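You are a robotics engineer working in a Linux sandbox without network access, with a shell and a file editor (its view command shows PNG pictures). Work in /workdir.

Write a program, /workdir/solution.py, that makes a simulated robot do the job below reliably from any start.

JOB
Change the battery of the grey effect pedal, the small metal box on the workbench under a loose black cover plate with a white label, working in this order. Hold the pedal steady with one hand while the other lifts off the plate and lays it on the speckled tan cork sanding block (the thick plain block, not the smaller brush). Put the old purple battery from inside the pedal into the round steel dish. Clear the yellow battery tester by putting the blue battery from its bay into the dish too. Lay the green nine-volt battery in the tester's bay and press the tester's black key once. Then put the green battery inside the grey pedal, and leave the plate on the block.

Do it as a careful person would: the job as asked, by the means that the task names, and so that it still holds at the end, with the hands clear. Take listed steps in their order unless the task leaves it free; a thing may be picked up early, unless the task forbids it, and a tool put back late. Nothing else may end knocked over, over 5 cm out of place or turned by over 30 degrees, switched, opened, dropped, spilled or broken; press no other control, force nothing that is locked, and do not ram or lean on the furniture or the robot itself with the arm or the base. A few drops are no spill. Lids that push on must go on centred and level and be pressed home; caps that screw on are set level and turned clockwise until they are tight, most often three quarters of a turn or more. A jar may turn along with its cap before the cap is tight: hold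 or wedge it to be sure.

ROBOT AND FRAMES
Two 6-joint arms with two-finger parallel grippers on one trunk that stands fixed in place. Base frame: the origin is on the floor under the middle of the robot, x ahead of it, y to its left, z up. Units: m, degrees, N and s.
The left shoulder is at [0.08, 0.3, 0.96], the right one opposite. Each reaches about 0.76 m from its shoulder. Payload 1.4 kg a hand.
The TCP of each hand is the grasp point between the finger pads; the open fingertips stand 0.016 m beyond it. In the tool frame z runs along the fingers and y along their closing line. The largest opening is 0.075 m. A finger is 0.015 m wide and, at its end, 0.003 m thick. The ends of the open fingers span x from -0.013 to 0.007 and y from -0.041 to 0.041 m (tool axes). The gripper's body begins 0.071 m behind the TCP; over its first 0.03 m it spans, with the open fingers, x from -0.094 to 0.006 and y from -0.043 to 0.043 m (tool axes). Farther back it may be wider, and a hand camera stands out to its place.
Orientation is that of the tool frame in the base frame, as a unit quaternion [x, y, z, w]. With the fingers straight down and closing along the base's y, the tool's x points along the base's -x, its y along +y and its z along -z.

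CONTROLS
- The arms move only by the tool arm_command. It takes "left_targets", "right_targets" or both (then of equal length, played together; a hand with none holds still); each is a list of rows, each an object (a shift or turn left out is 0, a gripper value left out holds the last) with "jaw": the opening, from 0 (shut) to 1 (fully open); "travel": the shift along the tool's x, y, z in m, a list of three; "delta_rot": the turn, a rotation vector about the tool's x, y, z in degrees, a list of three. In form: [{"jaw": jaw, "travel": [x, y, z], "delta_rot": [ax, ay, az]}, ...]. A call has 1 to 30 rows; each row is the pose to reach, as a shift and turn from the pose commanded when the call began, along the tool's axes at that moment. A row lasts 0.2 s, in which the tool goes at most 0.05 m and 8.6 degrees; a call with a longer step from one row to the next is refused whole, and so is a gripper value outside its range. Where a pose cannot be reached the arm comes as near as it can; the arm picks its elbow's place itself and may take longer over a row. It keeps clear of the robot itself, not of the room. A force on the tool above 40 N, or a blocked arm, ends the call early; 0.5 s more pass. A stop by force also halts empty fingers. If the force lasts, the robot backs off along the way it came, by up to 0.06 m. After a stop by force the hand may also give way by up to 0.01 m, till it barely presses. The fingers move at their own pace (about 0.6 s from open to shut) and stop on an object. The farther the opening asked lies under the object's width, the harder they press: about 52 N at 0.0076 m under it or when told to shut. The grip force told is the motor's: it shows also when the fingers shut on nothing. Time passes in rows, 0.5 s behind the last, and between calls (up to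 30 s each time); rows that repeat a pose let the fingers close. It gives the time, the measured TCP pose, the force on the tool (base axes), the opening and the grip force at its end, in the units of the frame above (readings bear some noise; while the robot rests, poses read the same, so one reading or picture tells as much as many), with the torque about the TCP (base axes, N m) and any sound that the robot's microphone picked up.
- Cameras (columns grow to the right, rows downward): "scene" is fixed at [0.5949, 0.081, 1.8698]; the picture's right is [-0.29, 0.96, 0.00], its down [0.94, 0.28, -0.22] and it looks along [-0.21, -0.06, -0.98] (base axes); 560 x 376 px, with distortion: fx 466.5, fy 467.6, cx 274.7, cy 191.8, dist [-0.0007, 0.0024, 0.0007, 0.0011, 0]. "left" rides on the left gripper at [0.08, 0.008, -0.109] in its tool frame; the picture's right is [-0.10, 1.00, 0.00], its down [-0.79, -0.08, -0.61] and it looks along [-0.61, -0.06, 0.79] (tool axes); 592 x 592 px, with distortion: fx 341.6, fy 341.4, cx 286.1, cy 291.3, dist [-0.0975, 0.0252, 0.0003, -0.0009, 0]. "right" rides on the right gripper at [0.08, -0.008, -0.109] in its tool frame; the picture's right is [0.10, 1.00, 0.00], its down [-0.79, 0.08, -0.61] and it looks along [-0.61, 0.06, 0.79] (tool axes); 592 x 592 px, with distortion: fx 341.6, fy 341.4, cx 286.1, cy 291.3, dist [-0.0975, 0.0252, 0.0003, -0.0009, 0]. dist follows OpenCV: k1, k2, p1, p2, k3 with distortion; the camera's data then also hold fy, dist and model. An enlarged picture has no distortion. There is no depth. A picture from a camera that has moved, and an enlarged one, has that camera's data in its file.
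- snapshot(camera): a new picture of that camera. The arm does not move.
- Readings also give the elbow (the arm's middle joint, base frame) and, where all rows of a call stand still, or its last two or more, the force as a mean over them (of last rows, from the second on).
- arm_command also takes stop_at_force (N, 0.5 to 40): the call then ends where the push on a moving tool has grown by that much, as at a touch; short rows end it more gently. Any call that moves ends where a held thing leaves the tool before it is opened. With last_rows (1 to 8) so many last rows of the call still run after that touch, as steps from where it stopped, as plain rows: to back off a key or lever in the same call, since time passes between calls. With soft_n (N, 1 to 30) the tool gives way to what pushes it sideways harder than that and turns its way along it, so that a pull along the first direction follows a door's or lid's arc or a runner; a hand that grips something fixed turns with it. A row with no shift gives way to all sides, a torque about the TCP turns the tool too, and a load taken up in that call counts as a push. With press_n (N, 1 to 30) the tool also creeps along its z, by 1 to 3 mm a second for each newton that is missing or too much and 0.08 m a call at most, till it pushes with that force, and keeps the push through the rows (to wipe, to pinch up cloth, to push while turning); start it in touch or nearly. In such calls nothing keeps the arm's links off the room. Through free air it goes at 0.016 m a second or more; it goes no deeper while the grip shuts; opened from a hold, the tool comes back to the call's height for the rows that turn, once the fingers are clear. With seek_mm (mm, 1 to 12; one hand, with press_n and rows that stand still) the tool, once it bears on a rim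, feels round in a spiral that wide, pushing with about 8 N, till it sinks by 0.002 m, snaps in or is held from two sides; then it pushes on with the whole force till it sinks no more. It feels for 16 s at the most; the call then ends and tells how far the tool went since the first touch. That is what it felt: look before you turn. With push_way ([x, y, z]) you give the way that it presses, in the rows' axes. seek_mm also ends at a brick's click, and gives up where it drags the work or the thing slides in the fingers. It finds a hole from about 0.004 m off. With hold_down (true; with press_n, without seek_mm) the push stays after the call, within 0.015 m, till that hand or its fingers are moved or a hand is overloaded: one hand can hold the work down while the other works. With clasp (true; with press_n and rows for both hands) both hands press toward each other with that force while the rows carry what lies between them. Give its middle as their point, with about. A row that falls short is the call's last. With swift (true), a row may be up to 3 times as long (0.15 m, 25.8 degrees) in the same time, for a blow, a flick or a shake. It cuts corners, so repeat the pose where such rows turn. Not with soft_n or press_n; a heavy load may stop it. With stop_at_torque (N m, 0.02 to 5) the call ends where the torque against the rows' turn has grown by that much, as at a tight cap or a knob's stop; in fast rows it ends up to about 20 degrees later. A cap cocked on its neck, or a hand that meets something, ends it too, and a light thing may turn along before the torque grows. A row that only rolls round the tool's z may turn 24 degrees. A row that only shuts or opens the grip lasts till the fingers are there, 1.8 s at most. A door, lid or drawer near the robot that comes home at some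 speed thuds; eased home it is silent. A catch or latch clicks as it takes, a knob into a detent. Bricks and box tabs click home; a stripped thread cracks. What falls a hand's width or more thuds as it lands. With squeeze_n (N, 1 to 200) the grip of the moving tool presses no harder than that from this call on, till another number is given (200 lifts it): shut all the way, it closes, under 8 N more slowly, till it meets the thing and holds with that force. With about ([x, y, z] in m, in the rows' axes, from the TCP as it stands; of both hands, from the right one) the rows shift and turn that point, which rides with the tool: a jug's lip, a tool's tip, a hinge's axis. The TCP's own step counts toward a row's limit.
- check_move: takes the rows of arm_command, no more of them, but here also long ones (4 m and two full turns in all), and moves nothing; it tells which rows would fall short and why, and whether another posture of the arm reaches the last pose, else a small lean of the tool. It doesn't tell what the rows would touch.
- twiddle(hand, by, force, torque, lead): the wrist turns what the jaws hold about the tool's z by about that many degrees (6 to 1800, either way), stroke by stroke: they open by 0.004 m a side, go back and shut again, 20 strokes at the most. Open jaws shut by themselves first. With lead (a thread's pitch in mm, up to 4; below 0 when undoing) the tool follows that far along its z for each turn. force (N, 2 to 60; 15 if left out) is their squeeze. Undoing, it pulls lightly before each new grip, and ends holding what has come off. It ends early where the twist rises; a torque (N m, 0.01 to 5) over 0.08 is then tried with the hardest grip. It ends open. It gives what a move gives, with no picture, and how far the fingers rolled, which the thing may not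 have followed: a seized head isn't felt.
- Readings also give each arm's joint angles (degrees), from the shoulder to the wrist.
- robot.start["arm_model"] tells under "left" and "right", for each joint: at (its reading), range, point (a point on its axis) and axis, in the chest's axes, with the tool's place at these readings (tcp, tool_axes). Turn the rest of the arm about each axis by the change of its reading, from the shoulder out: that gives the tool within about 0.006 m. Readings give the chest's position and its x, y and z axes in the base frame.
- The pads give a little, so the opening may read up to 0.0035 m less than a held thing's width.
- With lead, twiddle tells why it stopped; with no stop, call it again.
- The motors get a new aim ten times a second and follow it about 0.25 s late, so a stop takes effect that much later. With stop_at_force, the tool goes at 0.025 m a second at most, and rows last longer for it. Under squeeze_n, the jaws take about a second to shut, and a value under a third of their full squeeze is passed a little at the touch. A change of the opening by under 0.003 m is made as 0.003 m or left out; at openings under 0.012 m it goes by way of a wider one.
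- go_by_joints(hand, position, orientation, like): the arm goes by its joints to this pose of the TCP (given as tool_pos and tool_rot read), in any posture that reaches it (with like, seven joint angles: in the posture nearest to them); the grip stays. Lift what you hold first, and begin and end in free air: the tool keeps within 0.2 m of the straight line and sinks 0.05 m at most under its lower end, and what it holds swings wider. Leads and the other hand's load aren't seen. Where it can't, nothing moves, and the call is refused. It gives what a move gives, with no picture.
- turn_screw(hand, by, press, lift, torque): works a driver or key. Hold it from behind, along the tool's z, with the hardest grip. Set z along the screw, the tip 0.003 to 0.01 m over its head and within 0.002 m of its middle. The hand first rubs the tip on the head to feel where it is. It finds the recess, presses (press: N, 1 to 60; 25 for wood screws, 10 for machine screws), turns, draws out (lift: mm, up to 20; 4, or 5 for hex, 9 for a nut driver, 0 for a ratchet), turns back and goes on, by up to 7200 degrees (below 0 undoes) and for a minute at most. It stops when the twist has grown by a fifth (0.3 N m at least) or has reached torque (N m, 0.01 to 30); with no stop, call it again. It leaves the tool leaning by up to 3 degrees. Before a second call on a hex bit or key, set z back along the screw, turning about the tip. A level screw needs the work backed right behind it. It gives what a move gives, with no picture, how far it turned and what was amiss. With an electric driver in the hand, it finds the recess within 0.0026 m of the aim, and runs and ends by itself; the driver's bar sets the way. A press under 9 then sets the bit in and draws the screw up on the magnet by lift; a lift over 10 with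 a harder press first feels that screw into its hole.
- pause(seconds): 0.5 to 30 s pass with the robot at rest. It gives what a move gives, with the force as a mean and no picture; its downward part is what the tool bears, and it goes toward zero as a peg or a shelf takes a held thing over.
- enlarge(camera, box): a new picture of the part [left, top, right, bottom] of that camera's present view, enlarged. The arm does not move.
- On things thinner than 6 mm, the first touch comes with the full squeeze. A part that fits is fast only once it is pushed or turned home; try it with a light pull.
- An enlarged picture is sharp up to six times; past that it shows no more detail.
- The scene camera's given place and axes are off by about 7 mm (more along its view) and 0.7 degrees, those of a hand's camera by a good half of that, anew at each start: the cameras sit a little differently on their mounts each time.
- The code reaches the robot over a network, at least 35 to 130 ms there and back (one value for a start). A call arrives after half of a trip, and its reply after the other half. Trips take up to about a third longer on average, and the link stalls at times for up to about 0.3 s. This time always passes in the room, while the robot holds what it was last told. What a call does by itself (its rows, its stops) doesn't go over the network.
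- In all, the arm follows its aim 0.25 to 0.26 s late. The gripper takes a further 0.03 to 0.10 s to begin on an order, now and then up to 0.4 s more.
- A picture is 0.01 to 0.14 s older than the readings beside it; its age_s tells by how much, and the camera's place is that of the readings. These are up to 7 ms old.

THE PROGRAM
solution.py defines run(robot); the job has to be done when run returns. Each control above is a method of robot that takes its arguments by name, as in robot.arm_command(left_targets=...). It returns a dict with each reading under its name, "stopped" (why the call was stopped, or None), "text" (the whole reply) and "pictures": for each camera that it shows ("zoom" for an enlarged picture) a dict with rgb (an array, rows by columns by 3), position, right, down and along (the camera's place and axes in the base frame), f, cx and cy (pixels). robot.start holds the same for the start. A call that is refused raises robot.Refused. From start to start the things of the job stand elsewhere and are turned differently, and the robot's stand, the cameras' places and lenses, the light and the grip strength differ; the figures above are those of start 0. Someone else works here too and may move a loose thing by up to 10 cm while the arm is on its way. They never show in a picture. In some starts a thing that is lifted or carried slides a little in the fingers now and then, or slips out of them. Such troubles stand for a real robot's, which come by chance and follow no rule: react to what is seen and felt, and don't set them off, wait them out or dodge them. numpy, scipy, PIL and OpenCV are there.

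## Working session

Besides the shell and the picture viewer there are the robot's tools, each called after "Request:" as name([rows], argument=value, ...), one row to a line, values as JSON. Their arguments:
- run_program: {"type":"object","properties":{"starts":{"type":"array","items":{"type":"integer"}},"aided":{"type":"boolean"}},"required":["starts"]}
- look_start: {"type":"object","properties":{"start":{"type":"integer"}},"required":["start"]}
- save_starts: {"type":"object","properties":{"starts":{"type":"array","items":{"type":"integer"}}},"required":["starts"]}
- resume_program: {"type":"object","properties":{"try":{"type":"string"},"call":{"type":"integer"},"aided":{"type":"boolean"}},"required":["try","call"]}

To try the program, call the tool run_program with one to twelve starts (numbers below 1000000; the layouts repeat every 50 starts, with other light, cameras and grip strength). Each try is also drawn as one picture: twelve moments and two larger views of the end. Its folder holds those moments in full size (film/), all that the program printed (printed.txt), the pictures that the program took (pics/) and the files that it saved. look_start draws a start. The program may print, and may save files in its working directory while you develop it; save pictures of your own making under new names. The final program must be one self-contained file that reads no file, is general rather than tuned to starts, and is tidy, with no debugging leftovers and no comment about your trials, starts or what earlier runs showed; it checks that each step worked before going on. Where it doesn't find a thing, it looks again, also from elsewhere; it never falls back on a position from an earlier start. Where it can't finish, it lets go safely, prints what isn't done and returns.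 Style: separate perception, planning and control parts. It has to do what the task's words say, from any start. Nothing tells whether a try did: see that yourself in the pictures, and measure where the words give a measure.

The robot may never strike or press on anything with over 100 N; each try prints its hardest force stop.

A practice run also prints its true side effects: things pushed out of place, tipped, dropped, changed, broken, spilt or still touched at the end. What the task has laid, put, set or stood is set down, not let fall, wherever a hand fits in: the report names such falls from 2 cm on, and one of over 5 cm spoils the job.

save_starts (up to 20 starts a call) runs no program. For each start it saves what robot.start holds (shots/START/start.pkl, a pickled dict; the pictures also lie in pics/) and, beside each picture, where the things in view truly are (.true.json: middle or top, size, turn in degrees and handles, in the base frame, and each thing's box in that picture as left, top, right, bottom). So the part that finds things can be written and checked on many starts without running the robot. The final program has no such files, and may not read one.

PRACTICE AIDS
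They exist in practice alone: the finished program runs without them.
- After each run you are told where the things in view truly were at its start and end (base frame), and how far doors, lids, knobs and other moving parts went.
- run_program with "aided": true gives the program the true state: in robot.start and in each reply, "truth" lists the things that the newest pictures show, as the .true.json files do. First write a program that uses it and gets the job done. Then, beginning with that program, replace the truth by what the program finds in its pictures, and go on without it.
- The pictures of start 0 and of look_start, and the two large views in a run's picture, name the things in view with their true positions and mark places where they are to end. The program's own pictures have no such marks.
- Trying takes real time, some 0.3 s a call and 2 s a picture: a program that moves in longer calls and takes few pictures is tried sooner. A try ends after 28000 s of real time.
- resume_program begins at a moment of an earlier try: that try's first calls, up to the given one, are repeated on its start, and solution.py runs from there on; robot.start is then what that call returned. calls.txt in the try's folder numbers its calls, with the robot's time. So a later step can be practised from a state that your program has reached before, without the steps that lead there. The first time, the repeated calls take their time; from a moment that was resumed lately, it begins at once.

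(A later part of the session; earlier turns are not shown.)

```bash
cd /workdir; wc -l src/*.py; cat src/42_grasps.py
```

```text
   105 src/10_geometry.py
   264 src/20_shapes.py
   338 src/30_vision.py
    75 src/32_search.py
   260 src/34_scene.py
   130 src/40_arm_model.py
   130 src/41_goals.py
   332 src/42_grasps.py
    95 src/60_drive.py
   204 src/62_hand.py
   158 src/64_lookout.py
   268 src/70_job.py
  2359 total
# ======================================================================================
# Planning: grasps, places and routes
# ======================================================================================

SAFE_HEIGHT = BENCH + 0.062
TIP = np.array([0.75, 0.0, 16.0]) * MM
Move = collections.namedtuple("Move", "cost hand anchor tool opening")
Move.__doc__ = "A tool pose in the frame of the thing `anchor`, and the opening to go with it."


@functools.lru_cache(None)
def fingertips(pitch, depth, level):
    """The tool pose whose fingers reach `depth` below z = 0, centred on x = 0 at z = -level."""
    R = lean(0, pitch)
    outline = np.array([(6.5, 0, -40), (6.5, 0, 16), (-5, 0, 16), (-49, 0, -32)]) * MM @ R.T
    height = -depth - outline[:, 2].min()
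    above = outline[:, 2] + height + level
    crossings = [np.interp(0, sorted(above[k:k + 2]), outline[k:k + 2, 0][np.argsort(above[k:k + 2])])
                 for k in range(3) if above[k] * above[k + 1] < 0]
    return Pose((-np.mean(crossings), 0, height), R)


def upright(thing):
    """A turn that renames the thing's axes so that z points up, and its half sizes then."""
    up = int(np.argmax(np.abs(thing.pose.R[2])))
    order = [(up + 1) % 3, (up + 2) % 3, up]
    R = np.eye(3)[:, order] * ([1, 1, 1] if thing.pose.R[2, up] > 0 else [1, -1, -1])
    return Pose(R=R), thing.shape.extent[order]


def grasps(thing, skews=(0,), few=False):
    """Ways to take a box from above: their costs, and the tool's poses in the box's frame."""
    axes, half = upright(thing)
    thin, costs, grips = half[2] < 3 * MM, [], []
    depths = {11: 0, 8: 0.4, 2.5: 3} if thin else {5: 0.6} if few else {11: 0, 8: 0.15, 6: 0.5, 4.5: 1.0}
    for quarter, skew in itertools.product(range(4), skews):
        length, width = half[quarter % 2], 2 * half[1 - quarter % 2]
        if width > OPENING - 2 * MM:
            continue
        frame = axes @ Pose(R=turn(Z, 90 * quarter + skew))
        shifts = np.arange(-50, 51, 2) if thin else (0, -7, 7) if length > 0.02 and not few else (0,)
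        for pitch, (depth, cost), shift in itertools.product(range(-30, 60, 5), depths.items(), shifts):
            tool = fingertips(pitch, depth * MM, min(half[2], depth * MM / 2))
            # Swung far ahead, the hand's camera has only a grazing view.
            costs.append(cost + (pitch / 50) ** 2 + (max(0, pitch - 30) / 12) ** 2 + abs(skew) / 12
                         + (0.012 if thin else 0.04) * abs(shift))
            grips.append(frame @ tool.shifted((shift * MM, 0, half[2])))
    return np.array(costs), Pose.stack(grips)


def seated(grip):
    """A grip once the shutting fingers have centred the thing and turned it square to them."""
    seat = grip.inverse()
    axis = seat.R[:, np.argmax(np.abs(seat.R[1]))]
    square = Rotation.align_vectors([Y], [axis * np.sign(axis[1])])[0].as_matrix()
    return Pose(seat.p * [1, 0, 1], square @ seat.R).inverse()


def width_at(thing, grip):
    return 2 * thing.shape.extent[np.argmax(np.abs(grip.R[:, 1]))]


def openings(thing, grip, spares):
    return {min(OPENING, round(width_at(thing, grip) + spare * MM, 3)) for spare in spares}


def lowest(balls, pose):
    return (pose(balls[:, :3])[:, 2] - balls[:, 3]).min()


class Planner:
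    """Chooses tool poses that an arm reaches with room around the hand."""

    RELAY = 2.5

    def __init__(self, scene):
        self.scene, self.setbacks, self.places = scene, [], []

    def headroom(self, pose, balls, *but):
        """How far to raise a pose for its balls to be over everything near it."""
        return max(0.0, self.scene.skyline(pose.p, 0.04, *but) + 6 * MM - lowest(balls, pose))

    def lift(self, thing, pose):
        return max(0.02, self.headroom(pose, thing.shape.balls, thing))

    @staticmethod
    def strain(hand, tools, lift):
        """The cost of nearing the arm's limits at each pose or on the way up from it."""
        margin = np.minimum(*(hand.calibration.solve(tools.raised(z))[1] for z in (0, lift)))
        spare = np.minimum(*(hand.calibration.spare(tools.raised(z)) for z in (0, lift)))
        cost = np.maximum(22 - np.minimum(margin, spare), 0) ** 2 / 220
        return np.where((margin > 4) & (spare > 0), cost + np.maximum(9 - spare, 0) ** 2 / 4, np.inf)

    def wariness(self, tools):
        """The cost of being like a tool pose that led to a mishap."""
        return sum(2.5 * np.exp(-((tools.p - failed.p) ** 2).sum(-1) / 0.02 ** 2
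                                - ((tools.R - failed.R) ** 2).sum((-2, -1)) / 0.3)
                   for failed in self.setbacks)

    def ranked(self, hand, anchor, costs, tools, lift, obstacles, widths, limit=np.inf):
        """Moves in the order of their cost, which grows as the gaps beside the hand narrow.

        `tools` are in the anchor's frame; `widths(tool)` gives the openings to choose from.
        """
        placed = anchor.pose @ tools
        costs, ready = costs + self.strain(hand, placed, lift) + self.wariness(placed), []
        for k in np.argsort(costs)[:400]:
            while ready and ready[0][0] <= costs[k]:
                yield heapq.heappop(ready)[2]
            if costs[k] >= limit:
                break
            options = [(np.inf, 0)]
            for opening in widths(tools[k]):
                balls = hand_balls(opening, hand.sign)
                gap = clearance(balls, placed[k].raised(3 * MM), obstacles, 7 * MM) / MM
                if gap > 0.7 and clearance(balls, placed[k], obstacles, MM) > -0.2 * MM:
                    options.append((costs[k] + (7 - gap) ** 2 / 12, opening))
            cost, opening = min(options)
            if cost < limit and any(thing.spine for thing in obstacles):
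                way = Pose.stack([placed[k].raised(z) for z in (0, lift + 0.02)])
                cost += max(hand.drive.model.jostling(q, obstacles) for q in hand.calibration.solve(way)[0])
            if cost < limit:
                heapq.heappush(ready, (cost, k, Move(cost, hand, anchor, tools[k], opening)))
        for _, _, move in sorted(ready):
            yield move

    def skews(self, thing):
        """The angles by which a battery has room to turn as the fingers shut on it."""
        others = self.scene.standing(thing)

        def has_room(angle):
            turned = Pose(thing.pose.p, turn(Z, angle) @ thing.pose.R).raised(3 * MM)
            return clearance(thing.shape.balls, turned, others, floor=False) > 1.5 * MM
        return [0] + [angle for angle in (-20, -10, 10, 20) if thing.shape.colour and has_room(angle)]

    def picks(self, hand, thing, costs, grips, screens=(), limit=np.inf):
        obstacles = [t for t in self.scene.standing() if t.name != thing.name] + list(screens)
        obstacles += [thing] * bool(thing.shape.colour)
        return self.ranked(hand, thing, costs, grips, self.lift(thing, thing.pose), obstacles,
                           lambda grip: openings(thing, grip, (5, 9, 14, 20)), limit)

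    def run_up(self, move):
        """From where to slide the fingers round the plate, as a shift in its frame.

        The plate all but fills the open hand, and a fingertip that lands on it tips it over.
        The shift is zero for other things, and where there is no room beyond the plate's end.
        """
        hand, thing = move.hand, move.anchor
        if thing is self.scene.plate:
            balls = hand_balls(move.opening, hand.sign)
            points = (thing.pose @ move.tool)(balls[:, :3])
            along = thing.pose.local(points[points[:, 2] < thing.top + 5 * MM])[:, 0]
            way = np.sign(along.mean())
            shift = X * way * (thing.shape.extent[0] + 7 * MM - (way * along).min())
            start = thing.pose @ move.tool.shifted(shift)
            if (clearance(balls, start, self.scene.standing()) > 3 * MM
                    and self.strain(hand, start, 0.02) < np.inf):
                return shift
        return np.zeros(3)

    def place(self, hand, thing, grip, goal, screens=(), limit=np.inf):
        """The best way to set down a thing held at `grip` (the tool's pose in its frame)."""
        costs, spots = goal.spots(thing)
        if not len(costs):
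            return None
        lift = self.lift(thing, goal.anchor.pose @ spots[0])
        return next(self.ranked(hand, goal.anchor, costs, spots @ grip, lift,
                                self.scene.standing(thing) + list(screens),
                                lambda _: openings(thing, grip, (4, 10)), limit), None)

    def transfer(self, hands, thing, goal, screens=(), least_lean=0):
        """The best pick that also lets the hand set the thing down at the goal, or None."""
        choice, limit, (costs, grips) = None, np.inf, grasps(thing, self.skews(thing))
        costs[-(thing.pose @ grips).R[:, 2, 2] > math.cos(math.radians(least_lean))] = np.inf
        for hand in hands:
            for pick in self.picks(hand, thing, costs, grips, screens):
                if pick.cost >= limit:
                    break
                place = self.place(hand, thing, seated(pick.tool), goal, screens, limit - pick.cost)
                if place:
                    limit = pick.cost + place.cost
                    choice = pick._replace(cost=limit)
        return choice

    def stops(self, near=None):
        """Bare places on the bench, in all headings; if `near` a place, only the best few."""
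        places = [(4 * max(0, 1 - room / 0.06) + (0 if near is None else 8 * np.linalg.norm(xy - near[:2])), xy)
                  for xy, room in self.places]
        places = sorted(places, key=lambda place: place[0])[:None if near is None else 24]
        return [(cost, xy, yaw) for cost, xy in places for yaw in range(0, 360, 30)]

    def relay(self, hands, thing, goal, limit):
        """A stop on the bench that gets the thing to the goal in two carries, or None.

        The first carry may have begun.
        """
        costs, grips = grasps(thing, few=True)
        carrier = next((hand for hand in hands if hand.load is thing), None)
        if carrier:
            costs, grips = np.r_[costs, np.inf], Pose.stack([*grips, carrier.grip])
        legs = np.full((2, len(hands), len(costs)), np.inf)
        for (h, hand), k in itertools.product(enumerate(hands), np.flatnonzero(costs < np.inf)):
            first = carrier is None and next(self.picks(hand, thing, costs[k:k + 1], grips[k:k + 1]), None)
            second = self.place(hand, thing, grips[k], goal, limit=8)
            legs[:, h, k] = first.cost if first else np.inf, costs[k] + second.cost if second else np.inf
        if carrier:
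            legs[0, hands.index(carrier), -1] = 0.0
        stops, bench = self.stops(), OnBench(self.scene, [])
        if not stops:
            return None
        rests = Pose.stack([bench.lying(thing, *xy, 0, yaw) for _, xy, yaw in stops])
        placed = bench.anchor.pose @ rests
        strains = np.array([self.strain(hand, placed[:, None] @ grips, 0.03) for hand in hands])
        bounds = [self.RELAY + stop[0] for stop in stops] + (legs[:, :, None] + strains).min((1, 3)).sum(0)
        choice = None
        for k in np.argsort(bounds)[:250]:
            if bounds[k] >= limit:
                break
            cost = self.RELAY + stops[k][0] + bench.crowding(thing, rests[k], 0.012)
            for leg in legs:
                moves = [next(self.picks(hand, thing.at(placed[k]), leg[h], grips, limit=limit - cost), None)
                         for h, hand in enumerate(hands) if cost < limit]
                cost += min([move.cost for move in moves if move], default=np.inf)
            if cost < limit:
                limit, choice = cost, OnBench(self.scene, [stops[k]])
        return choice

    def next_carry(self, hands, thing, goal, detours):
        """The pick to make next and its goal, which may be a stop on the way; or None."""
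        if goal.flat and abs(thing.pose.R[2, 2]) < 0.7 and detours < 3:
            stop = RolledFlat(self.scene, self.stops(thing.pose.p))
            pick = self.transfer(hands, thing, stop)
            if pick:
                return pick, stop
        goal.forget()
        pick = self.transfer(hands, thing, goal)
        limit = np.inf if pick is None else pick.cost - 2 * detours
        if thing.shape.colour and limit > 6:
            stop = self.relay(hands, thing, goal, limit)
            if stop is None and pick is None:
                stop = OnBench(self.scene, self.stops(np.array([0.45, 0.0])))
            first = stop and self.transfer(hands, thing, stop)
            if first:
                return first, stop
        return pick and (pick, goal)

    def set_down(self, hands, carrier, stop, goal, screens):
        """Where and how the carrier can put its load: as planned, or else as best it can."""
        thing = carrier.load
        choices = (lambda: stop, lambda: goal,
                   lambda: thing.shape.colour and self.relay(hands, thing, goal, np.inf),
                   lambda: OnBench(self.scene, self.stops(thing.pose.p)))
        for choice in filter(None, (choose() for choose in choices)):
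            choice.forget()
            move = self.place(carrier, thing, carrier.grip, choice, screens)
            if move:
                return move, choice
        return None

    def hold(self, hand, pick):
        """A pinch on the pedal's wall that leaves the other hand room for its pick."""
        spots = [((56.2 * sx, 32.2 * sy), math.degrees(math.atan2(sy, sx)) + skew, (skew / 20) ** 2)
                 for sx, sy, skew in itertools.product((1, -1), (1, -1), (-24, -16, -8, 0, 8, 16, 24))]
        spots += [((59.5 * sx, y), 0, 0.3) for sx, y in itertools.product((1, -1), range(-16, 17, 8))]
        costs, tools = [], []
        for (xy, heading, cost), way, pitch, depth in itertools.product(
                spots, (90, -90), range(10, 60, 5), (9, 7)):
            costs.append(cost + (pitch / 60) ** 2 + (9 - depth) / 4)
            tools.append(Pose(np.array([*xy, 24]) * MM, turn(Z, heading + way))
                         @ fingertips(pitch, depth * MM, 0.0))
        other = [pick.hand.obstacle((pick.anchor.pose @ pick.tool).raised(z), pick.opening) for z in (0, 0.05)]
        return next(self.ranked(hand, self.scene.pedal, np.array(costs), Pose.stack(tools), 0.02,
                                self.scene.standing() + other, lambda _: (0.018, 0.022, 0.026)), None)

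    def hold_and_pick(self, hands, goal):
        """The best pair of a hold on the pedal and a pick of the plate, or None."""
        plate, choice, limit = self.scene.plate, None, np.inf
        goal.forget()
        for hand, holder in itertools.permutations(hands):
            crossing = 1.5 * (hand.sign * goal.anchor.pose.p[1] < 0)
            for least_lean in (0, 28, 38, 48):
                draft = self.transfer([hand], plate, goal, least_lean=least_lean)
                if draft is None or crossing + draft.cost + 1 > limit:
                    break
                hold = self.hold(holder, draft)
                pick = hold and self.transfer([hand], plate, goal,
                                              [holder.obstacle(hold.anchor.pose @ hold.tool, 0.01)])
                if pick and crossing + hold.cost + pick.cost < limit:
                    choice, limit = (hold, pick), crossing + hold.cost + pick.cost
        return choice

    def press(self, hand):
        """The shut fingertips on the middle of the tester's key."""
        tester = self.scene.tester
        yaws, pitches = np.mgrid[-60:61:15, 5:50:5].reshape(2, -1)
        tools = Pose.stack([Pose(KEY, turn(Z, yaw - tester.pose.yaw)) @ fingertips(pitch, 0.0, -MM)
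                            for yaw, pitch in zip(yaws, pitches)])
        return next(self.ranked(hand, tester, (pitches / 30) ** 2 + (yaws / 150) ** 2, tools, 0.02,
                                self.scene.standing(tester), lambda _: (0.0,)), None)

    @staticmethod
    def viewpoint(hand, point, distance, swing=0.0, screens=()):
        """Joint angles from which the hand's camera has a good look at a point, or None."""
        bearing = math.degrees(math.atan2(*(point - hand.drive.model.points[0])[1::-1]))
        for share, pitch in itertools.product((1, 0), range(0, 45, 4)):
            R = lean(0.6 * bearing + share * swing, pitch)
            tool = Pose(point - R @ [0.028, 0, distance], R)
            tool = tool.raised(max(0, SAFE_HEIGHT + 0.015 - lowest(hand.balls(), tool)))
            q, margin = hand.calibration.solve(tool)
            if (min(margin, hand.calibration.spare(tool)) > 10
                    and hand.drive.model.jostling(q, screens) < 2):
                return q
        return None

    @staticmethod
    def route(hand, goal, screens):
        """Joint waypoints to a place above `goal`, raised at the shoulder till the way is clear."""
        balls = hand.balls()

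        def risen(q, height):
            while lowest(balls, hand.calibration.pose(q)) < height and q[1] > -60:
                q = q - np.eye(6)[1] * 0.4
            return q
        for height in SAFE_HEIGHT + np.arange(16) * 0.008:
            a, b = risen(hand.drive.q, height), risen(goal, height)
            poses = [hand.calibration.pose(a + (b - a) * share) for share in np.linspace(0, 1, 15)]
            if all(lowest(balls, pose) > SAFE_HEIGHT - 2 * MM
                   and clearance(balls, pose, screens) > 4 * MM for pose in poses[1:-1]):
                break
        return [a, b, risen(goal, SAFE_HEIGHT)]
```

```bash
cd /workdir; cat src/70_job.py
```

```text
# ======================================================================================
# Control: the job
# ======================================================================================

class Job:
    """The steps of the battery change; each checks its result and may be tried again."""

    def __init__(self, robot):
        self.robot, self.scene = robot, Scene()
        self.planner = Planner(self.scene)
        self.crew = Crew(robot, self.planner)
        self.lookout = Lookout(robot, self.scene, self.planner, self.crew)
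        self.false_alarms, self.hold_opening, self.key_pressed = 0, None, False

    def persist(self, step, *arguments):
        """Carry out a step; after a mishap, draw back, take stock and begin it again."""
        self.false_alarms, mishap = 0, None
        for _ in range(9):
            try:
                if mishap:
                    self.recover(mishap)
                return step(*arguments)
            except (Mishap, self.robot.Refused) as error:
                mishap = error
                print(f"Trying again: {error.args[0]}.")
        raise Stuck(mishap.args[0])

    def recover(self, mishap):
        if isinstance(mishap, Slip):
            lost = mishap.args[1]
            lost.pose, lost.fell = self.scene.settled(lost), True
        for hand in self.crew.free():
            self.crew.withdraw(hand)
        if isinstance(mishap, Misplaced):
            self.false_alarms += 1
            self.lookout.survey()

    def setback(self, hand, reason):
        """A mishap that speaks against the hand's present pose."""
        self.planner.setbacks.append(hand.pose)
        return Mishap(reason)

    def approach(self, move, aim, tolerance, last_gap):
        """Line the hand up over aim(), which is asked anew after each look.

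        It looks from on high, from just over the things nearby, and from `last_gap` over the aim.
        """
        hand, anchor, planned = move.hand, move.anchor, aim()
        wanted = [anchor] * (anchor in self.scene.things)
        entry = max(last_gap, self.planner.headroom(planned, hand.tip_balls()))

        def check():
            self.lookout.look(hand, *wanted)
            shift, angle = aim().gap(planned)
            if shift > 0.015 or angle > 10 or wanted and not anchor.measured and self.false_alarms < 3:
                self.planner.setbacks.append(planned)
                raise Misplaced(f"the {anchor.name} is not where it was")

        self.crew.travel(hand, hand.angles(planned.raised(entry)))
        check()
        hand.follow([hand.angles(aim().raised(entry))], 0.06)
        for gap in (entry, last_gap) if entry > last_gap + 8 * MM else (entry,):
            if gap < entry:
                hand.lower(aim().raised(gap).p, slack=np.inf)
            for _ in range(5):
                check()
                if hand.steer(aim().raised(gap), tolerance):
                    break

    def pick(self, move):
        hand, thing, run_up = move.hand, move.anchor, self.planner.run_up(move)

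        def aim():
            return thing.pose @ move.tool.shifted(run_up)

        hand.open(move.opening)
        depth = thing.top - lowest(hand.tip_balls(), aim())
        spare = (move.opening - width_at(thing, move.tool)) / 2
        tolerance = 1.2 * MM if run_up.any() else float(np.clip(spare / 3, 0.6 * MM, 1.2 * MM))
        self.approach(move, aim, tolerance, depth + 6 * MM)
        short = hand.lower(aim().p, max(0.0, 7.5 * MM - depth), depth / 3)
        if short > max(0.55 * depth, 1.8 * MM) or run_up.any() and not self.slide_in(move, -run_up):
            thing.doubt = thing.doubt + TOUCHED
            raise self.setback(hand, f"the fingers do not get round the {thing.name}")
        lift = self.planner.lift(thing, thing.pose)
        hand.take(thing, 60)
        hand.rise(lift)

    def slide_in(self, move, way):
        """Step level along `way` till the fingers are round the thing; tells if they get there."""
        hand, thing, ahead = move.hand, move.anchor, move.anchor.pose.R @ unit(way)
        for _ in range(math.ceil(np.linalg.norm(way) / 0.007) + 4):
            self.lookout.look(hand, thing)
            goal = thing.pose @ move.tool
            rest = (goal.p - hand.pose.p) @ ahead
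            if rest < 3 * MM and (np.abs(hand.miss(goal)[[0, 2]]) < 4 * MM).all():
                return True
            hand.trim(goal.shifted(-ahead * rest), 0.8 * MM)
            hand.go(Pose(goal.p - ahead * max(0.0, rest - 8 * MM), hand.pose.R), 0.025, free=False)
            thing.doubt = thing.doubt + spread(1.5 * MM, 2, 0, 0)
        return False

    def put(self, hand, stop, goal):
        """Set the hand's load down at a stop on the way to the goal, or at the goal itself."""
        thing, balls = hand.load, hand.load.shape.balls
        self.lookout.look(hand)
        choice = self.planner.set_down(self.crew.free(), hand, stop, goal, self.crew.fixed())
        if choice is None:
            raise Stuck(f"there is no place for the {thing.name}")
        move, stop = choice
        spot = move.tool @ hand.grip.inverse()

        def aim(R=None):
            """The planned tool pose, shifted for how the load now sits in the fingers."""
            tool, wanted = move.anchor.pose @ move.tool, move.anchor.pose @ spot
            tool = Pose(tool.p, tool.R if R is None else R)
            actual = tool @ hand.grip.inverse()
            return tool.shifted([*(wanted.p - actual.p)[:2], lowest(balls, wanted) - lowest(balls, actual)])

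        self.approach(move, aim, stop.tolerance, self.planner.lift(thing, move.anchor.pose @ spot))
        if hand.lower(aim(hand.pose.R).p, push=4 * MM, slack=3 * MM) > 5.5 * MM:
            raise self.setback(hand, f"the {thing.name} meets something on its way down")
        hand.open(move.opening)
        thing.pose, thing.fell = self.scene.settled(thing), False
        self.crew.withdraw(hand)

    def move(self, thing, goal):
        """Get a thing to its goal, and see that it is there."""
        crew, lookout, hand = self.crew, self.lookout, self.crew.carrier()
        for detours in range(6):
            stop = None
            if not thing.held:
                self.release_pedal()
                lookout.inspect(thing, hand)
                if goal.anchor.pose is not None and goal.met(thing) and not thing.fell:
                    return
            if not goal.anchor.measured:
                lookout.inspect(goal.anchor)
            if thing is self.scene.plate and not thing.held:
                self.lift_plate(goal)
            if not thing.held:
                carry = self.planner.next_carry(crew.hands, thing, goal, detours)
                if carry is None and goal.met(thing):
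                    return
                if carry is None:
                    raise Stuck(f"no hand can take the {thing.name} to the {goal.anchor.name}")
                pick, stop = carry
                self.pick(pick)
            hand = crew.carrier()
            self.put(hand, stop, goal)
        raise Stuck(f"the {thing.name} does not get to the {goal.anchor.name}")

    def lift_plate(self, goal):
        """Hold the pedal and take the plate. Once that is off, it may be taken without a hold."""
        if not self.scene.pedal.measured:
            self.lookout.inspect(self.scene.pedal)
        pair = self.planner.hold_and_pick(self.crew.hands, goal)
        if pair:
            self.hold_pedal(pair[0])
            self.pick(pair[1])
        elif self.scene.covered(self.scene.pedal):
            raise Stuck("the pedal cannot be held while its plate is lifted")

    def hold_pedal(self, move):
        crew, hand, pedal = self.crew, move.hand, move.anchor
        self.lookout.inspect(pedal, hand)
        hand.open(move.opening)
        self.approach(move, lambda: pedal.pose @ move.tool, 1.5 * MM, 16 * MM)
        if hand.lower((pedal.pose @ move.tool).p, slack=2.5 * MM) > 4 * MM:
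            raise self.setback(hand, "the fingers do not get round the pedal's wall")
        hand.drive.jaws(0.0, 12)
        for thing in (pedal, self.scene.plate):
            thing.doubt = thing.doubt + ROUGH
        if not 1.0 * MM < hand.drive.opening < move.opening - 2 * MM:
            hand.open(move.opening)
            raise self.setback(hand, "the fingers missed the pedal's wall")
        crew.holder, self.hold_opening = hand, move.opening

    def release_pedal(self):
        hand, self.crew.holder = self.crew.holder, None
        if hand is not None:
            hand.open(self.hold_opening)
            self.scene.pedal.doubt = ROUGH
            self.crew.withdraw(hand)

    def test_battery(self):
        """Lay the green battery in the bay and press the key; its click tells that it went down."""
        tester = self.scene.tester
        if self.key_pressed:
            return
        bay = InBay(self.scene, tester)
        self.move(self.scene.green, bay)
        move = min(filter(None, map(self.planner.press, self.crew.hands)), key=lambda m: m.cost, default=None)
        if move is None:
            raise Stuck("no hand reaches the tester's key")
        hand = move.hand
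        hand.open(0.0)
        self.approach(move, lambda: tester.pose @ move.tool, 1.2 * MM, 9 * MM)
        if not bay.met(self.scene.green):
            raise Misplaced("the green battery is no longer in the bay")
        hand.drive.sounds.clear()
        try:
            for push in (12 * MM, 24 * MM):
                if not any("click" in sound for sound in hand.drive.sounds):
                    hand.lower((tester.pose @ move.tool).p, push, np.inf)
            pressed_at = hand.pose
            hand.rise(0.02)
        finally:
            self.key_pressed = any("click" in sound for sound in hand.drive.sounds)
        if not self.key_pressed:
            self.planner.setbacks.append(pressed_at)
            raise Mishap("the key did not click")

    def review(self, goals):
        """See from above that all is where it was put, and mend what is not."""
        seen = self.lookout.survey()
        for thing, goal in goals:
            if thing not in seen or not goal.met(thing):
                self.move(thing, goal)

    def clear_hands(self):
        """Set down whatever is held, let go of the pedal and draw the hands back."""
        carrier = self.crew.carrier()
        if carrier:
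            try:
                self.put(carrier, None, OnBench(self.scene, self.planner.stops(carrier.pose.p)))
            except (Mishap, Stuck):
                if carrier.load is not None:
                    self.put_down_here(carrier)
        self.release_pedal()
        self.crew.park(*self.crew.idle())

    def put_down_here(self, hand):
        gap = lowest(hand.balls(), hand.pose) - self.scene.support(hand.load.pose.p)
        hand.lower(hand.pose.p - Z * gap, push=6 * MM)
        hand.open(min(OPENING, hand.drive.opening + 8 * MM))
        self.crew.withdraw(hand)

    def steps(self):
        """What is to be done, in its order: (words, method, arguments)."""
        scene = self.scene
        goals = [(scene.plate, OnBlock(scene, scene.block)), (scene.purple, InDish(scene, scene.dish)),
                 (scene.blue, InDish(scene, scene.dish)), (scene.green, InPedal(scene, scene.pedal))]
        return [("look over the bench", self.lookout.get_ready, ()),
                ("hold the pedal and lay its plate on the block", self.move, goals[0]),
                ("put the purple battery into the dish", self.move, goals[1]),
                ("put the blue battery into the dish", self.move, goals[2]),
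                ("test the green battery", self.test_battery, ()),
                ("put the green battery into the pedal", self.move, goals[3]),
                ("check the result", self.review, (goals,))]

    def run(self):
        to_do = self.steps()
        try:
            while to_do:
                self.persist(to_do[0][1], *to_do[0][2])
                to_do.pop(0)
        except Stuck as reason:
            print(f"Stopping: {reason}.")
        try:
            self.persist(self.clear_hands)
        except Stuck:
            to_do.append(("draw the hands back",))
        print("Not done: " + "; ".join(step[0] for step in to_do) if to_do else "The battery is changed.")


def run(robot):
    Job(robot).run()
```

```bash
cd /workdir; cat src/62_hand.py src/60_drive.py
```

```text
# ======================================================================================
# Control: a hand with its camera
# ======================================================================================

class Hand:
    """Moves a gripper in true coordinates, and knows what it holds."""

    def __init__(self, robot, side):
        self.robot, self.side, self.sign = robot, side, 1 if side == "left" else -1
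        self.drive = Drive(robot, side)
        self.calibration = Calibration(self.drive.model)
        self.mount = self.drive.tool.inverse() @ View(robot.start["pictures"][side]).pose
        self.gains = None
        self.load = self.grip = self.firm_grip = None

    @property
    def pose(self):
        return self.calibration.pose(self.drive.q)

    def balls(self):
        balls = hand_balls(round(self.drive.opening, 3), self.sign)
        if self.load is None:
            return balls
        load = self.load.shape.balls
        return np.vstack([balls, np.c_[self.grip.local(load[:, :3]), load[:, 3]]])

    def tip_balls(self):
        """The points of the fingers and of their load."""
        balls = self.balls()
        return balls[balls[:, 3] == 0]

    def obstacle(self, pose=None, opening=None):
        """This hand as a thing to keep away from, as it is or as it will be."""
        q = self.drive.q if pose is None else self.calibration.solve(pose)[0]
        return Thing(f"{self.side} hand", hand_shape(opening or self.drive.opening, self.sign),
                     self.calibration.pose(q), self.drive.model.spine(q))

    # Seeing

    def calibrate_mount(self):
        """Fix the camera's place on the hand by where it sees the fingertips."""
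        view = View(self.robot.enlarge(camera=self.side, box=[156, 150, 426, 420])["pictures"]["zoom"])
        view.pose = self.drive.tool.inverse() @ view.pose
        fingers = Thing("fingers", fingers_shape(self.drive.opening), Pose())
        fit = Fit(view, spread(4.5 * MM, 0.35), [(fingers, spread(0, 0))]).search()
        if fit.quality(fingers) < 0.65:
            return False
        self.mount = fit.camera
        return True

    def view(self):
        picture = self.robot.snapshot(camera=self.side)["pictures"][self.side]
        view = View(picture, 1.0 if self.gains is None else self.gains)
        view.pose = self.pose @ self.mount
        balls = hand_balls(round(self.drive.opening, 3), self.sign)
        fingers, body = balls[:, 3] == 0, (balls[:, 3] > 0) & (balls[:, 0] < 0) & (balls[:, 2] > -0.1)
        for part in (fingers & (balls[:, 1] > 0), fingers & (balls[:, 1] < 0), body):
            view.cover(self.pose(balls[part, :3]), balls[part, 3] + 1.5 * MM)
        if self.gains is None:
            self.gains = view.balance()
        return view

    def check_grip(self, view, others):
        """Measure how the load sits in the fingers: it may slide and swing between them."""
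        load = self.load.at(self.pose @ self.firm_grip.inverse())
        slopes = np.kron(np.eye(2), self.pose.R)
        slopes[:3, 3:] = np.cross(self.pose.R.T, load.pose.p - self.pose(TIP)).T
        fits = []
        for slide, swing in ((1.2 * MM, 2), (5 * MM, 12)):
            play = np.diag(np.r_[slide, 0.8 * MM, slide, np.radians([1.5, swing, 1.5])] ** 2)
            fits.append(Fit(view, spread(0, 0), [(load, slopes @ play @ slopes.T)], others).search(12, 2))
            if fits[0].quality(load) > 0.88 and fits[0].cost < 12:
                break
        firm, loose = (fit.quality(load) - 0.01 * fit.cost for fit in (fits[0], fits[-1]))
        fit = fits[-1] if loose > firm + 0.12 else fits[0]
        if fit.quality(load) > 0.5:
            self.load.pose = fit.pose_of(load)
            self.grip = self.load.pose.inverse() @ self.pose
            if fit is not fits[0]:
                self.firm_grip = self.grip

    def hide_in(self, view):
        """Mark this arm as hiding part of another camera's picture."""
        joints, balls = self.drive.model.forward(self.drive.q)[1], self.balls()
        for k in range(1, 4):
            view.cover(joints[k:k + 2], np.full(2, 0.045))
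        for part in (balls[:, 2] > -0.06, (balls[:, 2] <= -0.06) & (balls[:, 0] < 0), balls[:, 0] >= 0.02):
            view.cover(self.pose(balls[part, :3]), balls[part, 3] + 4 * MM)

    # Moving

    def angles(self, pose):
        q, margin = self.calibration.solve(pose)
        if margin < 0.5:
            raise Mishap(f"the {self.side} arm does not reach there")
        return q

    def follow(self, path, speed, free=True):
        """Go through joint waypoints. Near full stretch the arm is given time to come to rest."""
        ends = Pose.stack([self.pose, self.calibration.pose(path[-1])])
        dwell = 5 if self.calibration.spare(ends).min() < 8 else 0
        stopped = self.drive.follow(path, speed, free, dwell)
        if self.load is not None:
            self.load.pose = self.pose @ self.grip.inverse()
            if stopped:
                self.drive.jaws(0.0)
            if not self.has_load():
                lost = self._let_go(TUMBLED)
                raise Slip(f"the {lost.name} slipped out of the {self.side} hand", lost)
        if stopped:
            raise Mishap(f"the {self.side} arm stopped ({stopped})")

    def go(self, pose, speed=0.06, free=True):
        """Move the tool along a straight line."""
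        count = math.ceil(max(self.pose.gap(pose)[0], MM) / 0.025)
        way = [self.angles(self.pose.toward(pose, (k + 1) / count)) for k in range(count)]
        self.follow(way, speed, free)

    def rise(self, by, speed=0.06):
        """Straight up as far as the arm reaches, else up at the shoulder."""
        goal = self.pose.raised(by)
        if self.calibration.solve(goal)[1] > 2 and self.calibration.spare(goal) > 5:
            self.go(goal, speed)
        else:
            self.follow([self.drive.q - np.eye(6)[1] * by / 0.008], speed)

    def miss(self, goal):
        """How far the tool is from a goal: across the fingers, along them, in height, in heading."""
        across = unit(goal.R[:, 1] * [1, 1, 0])
        error, along = goal.p - self.pose.p, np.cross(across, Z)
        return np.array([error @ across, error @ along, error[2],
                         math.degrees(math.asin(self.pose.R[:, 1] @ along))])

    def trim(self, goal, tolerance):
        """Small sideways corrections, made at the wrist, where friction matters least."""
        across, scale = unit(goal.R[:, 1] * [1, 1, 0]), np.array([1 / MM, 1 / MM, 0.3 / MM, 1])
        gain, last, height = 0.9, np.zeros(4), self.miss(goal)[2]
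        for _ in range(4):
            miss = self.miss(goal) - [0, 0, height, 0]
            if (np.abs(miss) < 0.6 * np.array([tolerance, 1.5 * tolerance, np.inf, 1.2])).all():
                return
            if miss * scale @ last < -0.5 * last @ last:
                gain /= 2
            last, slopes = miss * scale, self.drive.model.slopes(self.drive.q)[1][:, 3:]
            slopes = scale[:, None] * np.array([across @ slopes[:3], np.cross(across, Z) @ slopes[:3],
                                                slopes[2], np.degrees(slopes[5])])
            step = np.linalg.solve(slopes.T @ slopes + 0.05 * np.eye(3), slopes.T @ last)
            self.follow([self.drive.q + np.r_[0, 0, 0, gain * np.clip(step, -2, 2)]], 0.03, free=False)

    def steer(self, goal, tolerance):
        """Bring the tool closer to a goal; tells whether it was there already."""
        miss, angle = np.abs(self.miss(goal)), self.pose.gap(goal)[1]
        if (miss < [tolerance, 1.5 * tolerance + 0.5 * MM, 4 * MM, 1.2 + tolerance / MM / 2]).all() and angle < 4:
            return True
        if miss[:3].max() > 4 * MM or angle > 3:
            self.go(goal)
        self.trim(goal, tolerance)
        return False

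    def lower(self, point, push=0.0, slack=2 * MM):
        """Down to a point in the present attitude; gives how far above it the tool ends.

        The arm is soft: aiming `push` lower only makes sure of a touch.
        """
        R, short = self.pose.R, 0.0
        for _ in range(2):
            self.go(Pose(point - Z * (push + min(short, 5 * MM)), R), 0.025, free=False)
            short = self.pose.p[2] - point[2]
            if short < slack:
                break
        return short

    # Gripping

    def _let_go(self, doubt):
        thing, self.load, self.grip, self.firm_grip = self.load, None, None, None
        thing.held, thing.doubt, thing.trust = False, doubt, 0.0
        return thing

    def open(self, opening):
        if self.load is not None:
            self._let_go(TOUCHED)
            self.drive.jaws(opening, relax=True)
        elif abs(opening - self.drive.opening) > 1.5 * MM:
            self.drive.jaws(opening)

    def has_load(self):
        return -7 * MM < self.drive.opening - width_at(self.load, self.grip) < 4 * MM

    def take(self, thing, squeeze):
        """Shut the fingers on a thing."""
        opening = self.drive.opening
        self.drive.jaws(0.0, squeeze)
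        self.load, self.grip = thing, seated(thing.pose.inverse() @ self.pose)
        if not self.has_load():
            self._let_go(TUMBLED)
            self.drive.jaws(opening)
            raise Mishap(f"the {self.side} hand missed the {thing.name}")
        # A battery held by its ends is shorter where the fingers are over its terminals.
        missing = max(0.0, width_at(thing, self.grip) - self.drive.opening - MM)
        self.grip = self.firm_grip = self.grip.shifted(-X * abs(self.grip.R[0, 1]) * missing / 2)
        thing.held = True


# ======================================================================================
# Control: driving the joints
# ======================================================================================

class Mishap(Exception):
    """Something went otherwise than planned; the step can be tried again."""


class Slip(Mishap):
    """A load left the fingers."""


class Misplaced(Mishap):
    """A thing is not where the plan had it."""


class Stuck(Exception):
    """The job cannot go on."""


class Drive:
    """Moves one arm's joints to where they are wanted, allowing for their friction.

    A joint rests short of its command by `PLAY`, on the side it came from, plus a `bias`.
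    """

    PLAY = np.array([0.15, 0.5, 0.4, 0.33, 0.2, 0.2])

    def __init__(self, robot, side):
        self.robot, self.side = robot, side
        chest = Pose(robot.start["chest position"], np.array(robot.start["chest axes"]).T)
        self.model = Kinematics(robot.start["arm_model"][side], chest)
        self.lag, self.bias, self.sounds = np.zeros(6), np.zeros(6), []
        self.tool = self.q = self.opening = None
        self.read(robot.start)

    def read(self, reply):
        def get(name):
            return reply[f"{self.side}_{name}"]
        self.tool = Pose(get("tool_pos"), Rotation.from_quat(get("tool_rot")).as_matrix())
        q = np.array(get("joint angles"))[self.model.joints]
        tool, slopes = self.model.slopes(q)
        self.q = q + np.linalg.pinv(slopes[:3]) @ (self.tool.p - tool.p)
        self.opening = get("gripper_width")
        self.sounds.append(str(reply.get("heard", "")))

    def _commands(self, path, speed):
        """Joint commands, one for each row, that lead along the path."""
        lag, start, commands = self.lag, self.q, []
        for goal in path:
            way = goal - start
            poses = [self.model.forward(start + way * share)[0] for share in np.linspace(0, 1, 7)]
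            shift, angle = 6 * np.max([a.gap(b) for a, b in zip(poses, poses[1:])], 0)
            count = max(1, math.ceil(shift / (0.2 * speed)), math.ceil(angle / 5.5))
            slack = self.bias + np.sign(way) * self.PLAY - lag
            lag = lag + np.clip(slack, -2 * np.abs(way), 2 * np.abs(way))
            if way.any():
                commands += [start + way * share + lag for share in np.r_[1:count + 1, count] / count]
            start = goal
        return commands

    def _play(self, commands, jaw=None, **options):
        """One call with a row for each joint command, and one more for the jaw if given."""
        last = self.q + self.lag
        origin = self.model.forward(last)[0].inverse()
        steps = [origin @ self.model.forward(command)[0] for command in commands]
        rows = [{"travel": s.p.tolist(), "delta_rot": np.degrees(rotvec(s.R)).tolist()} for s in steps]
        if jaw is not None:
            rows.append({**(rows[-1] if rows else {}), "jaw": jaw})
        reply = self.robot.arm_command(**{f"{self.side}_targets": rows}, **options)
        self.read(reply)
        stopped = reply["stopped"] or next((key for key in reply if "out of reach" in key), None)
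        self.lag = self.bias.copy() if stopped else [last, *commands][-1] - self.q
        return stopped

    def follow(self, path, speed, free, dwell):
        """Go through joint waypoints and dwell some rows; gives the reason for an early stop."""
        last_way = path[-1] - (self.q if len(path) == 1 else path[-2])
        commands = self._commands(path, speed)
        commands += commands[-1:] * dwell
        for first in range(0, len(commands), 30):
            stopped = self._play(commands[first:first + 30])
            if stopped:
                return stopped
        if free:
            self.bias += 0.6 * (np.abs(last_way) > 0.5) * np.clip(path[-1] - self.q, -1, 1)
        return None

    def jaws(self, opening, squeeze=None, relax=False):
        """Work the fingers; with `relax` the arm first stops pushing on what it touches."""
        eased = self.q + self.bias + np.clip(self.lag - self.bias, -0.6 * self.PLAY, 0.6 * self.PLAY)
        self._play([eased] * 2 * relax, float(np.clip(opening / OPENING, 0, 1)),
                   **({"squeeze_n": squeeze} if squeeze else {}))
```

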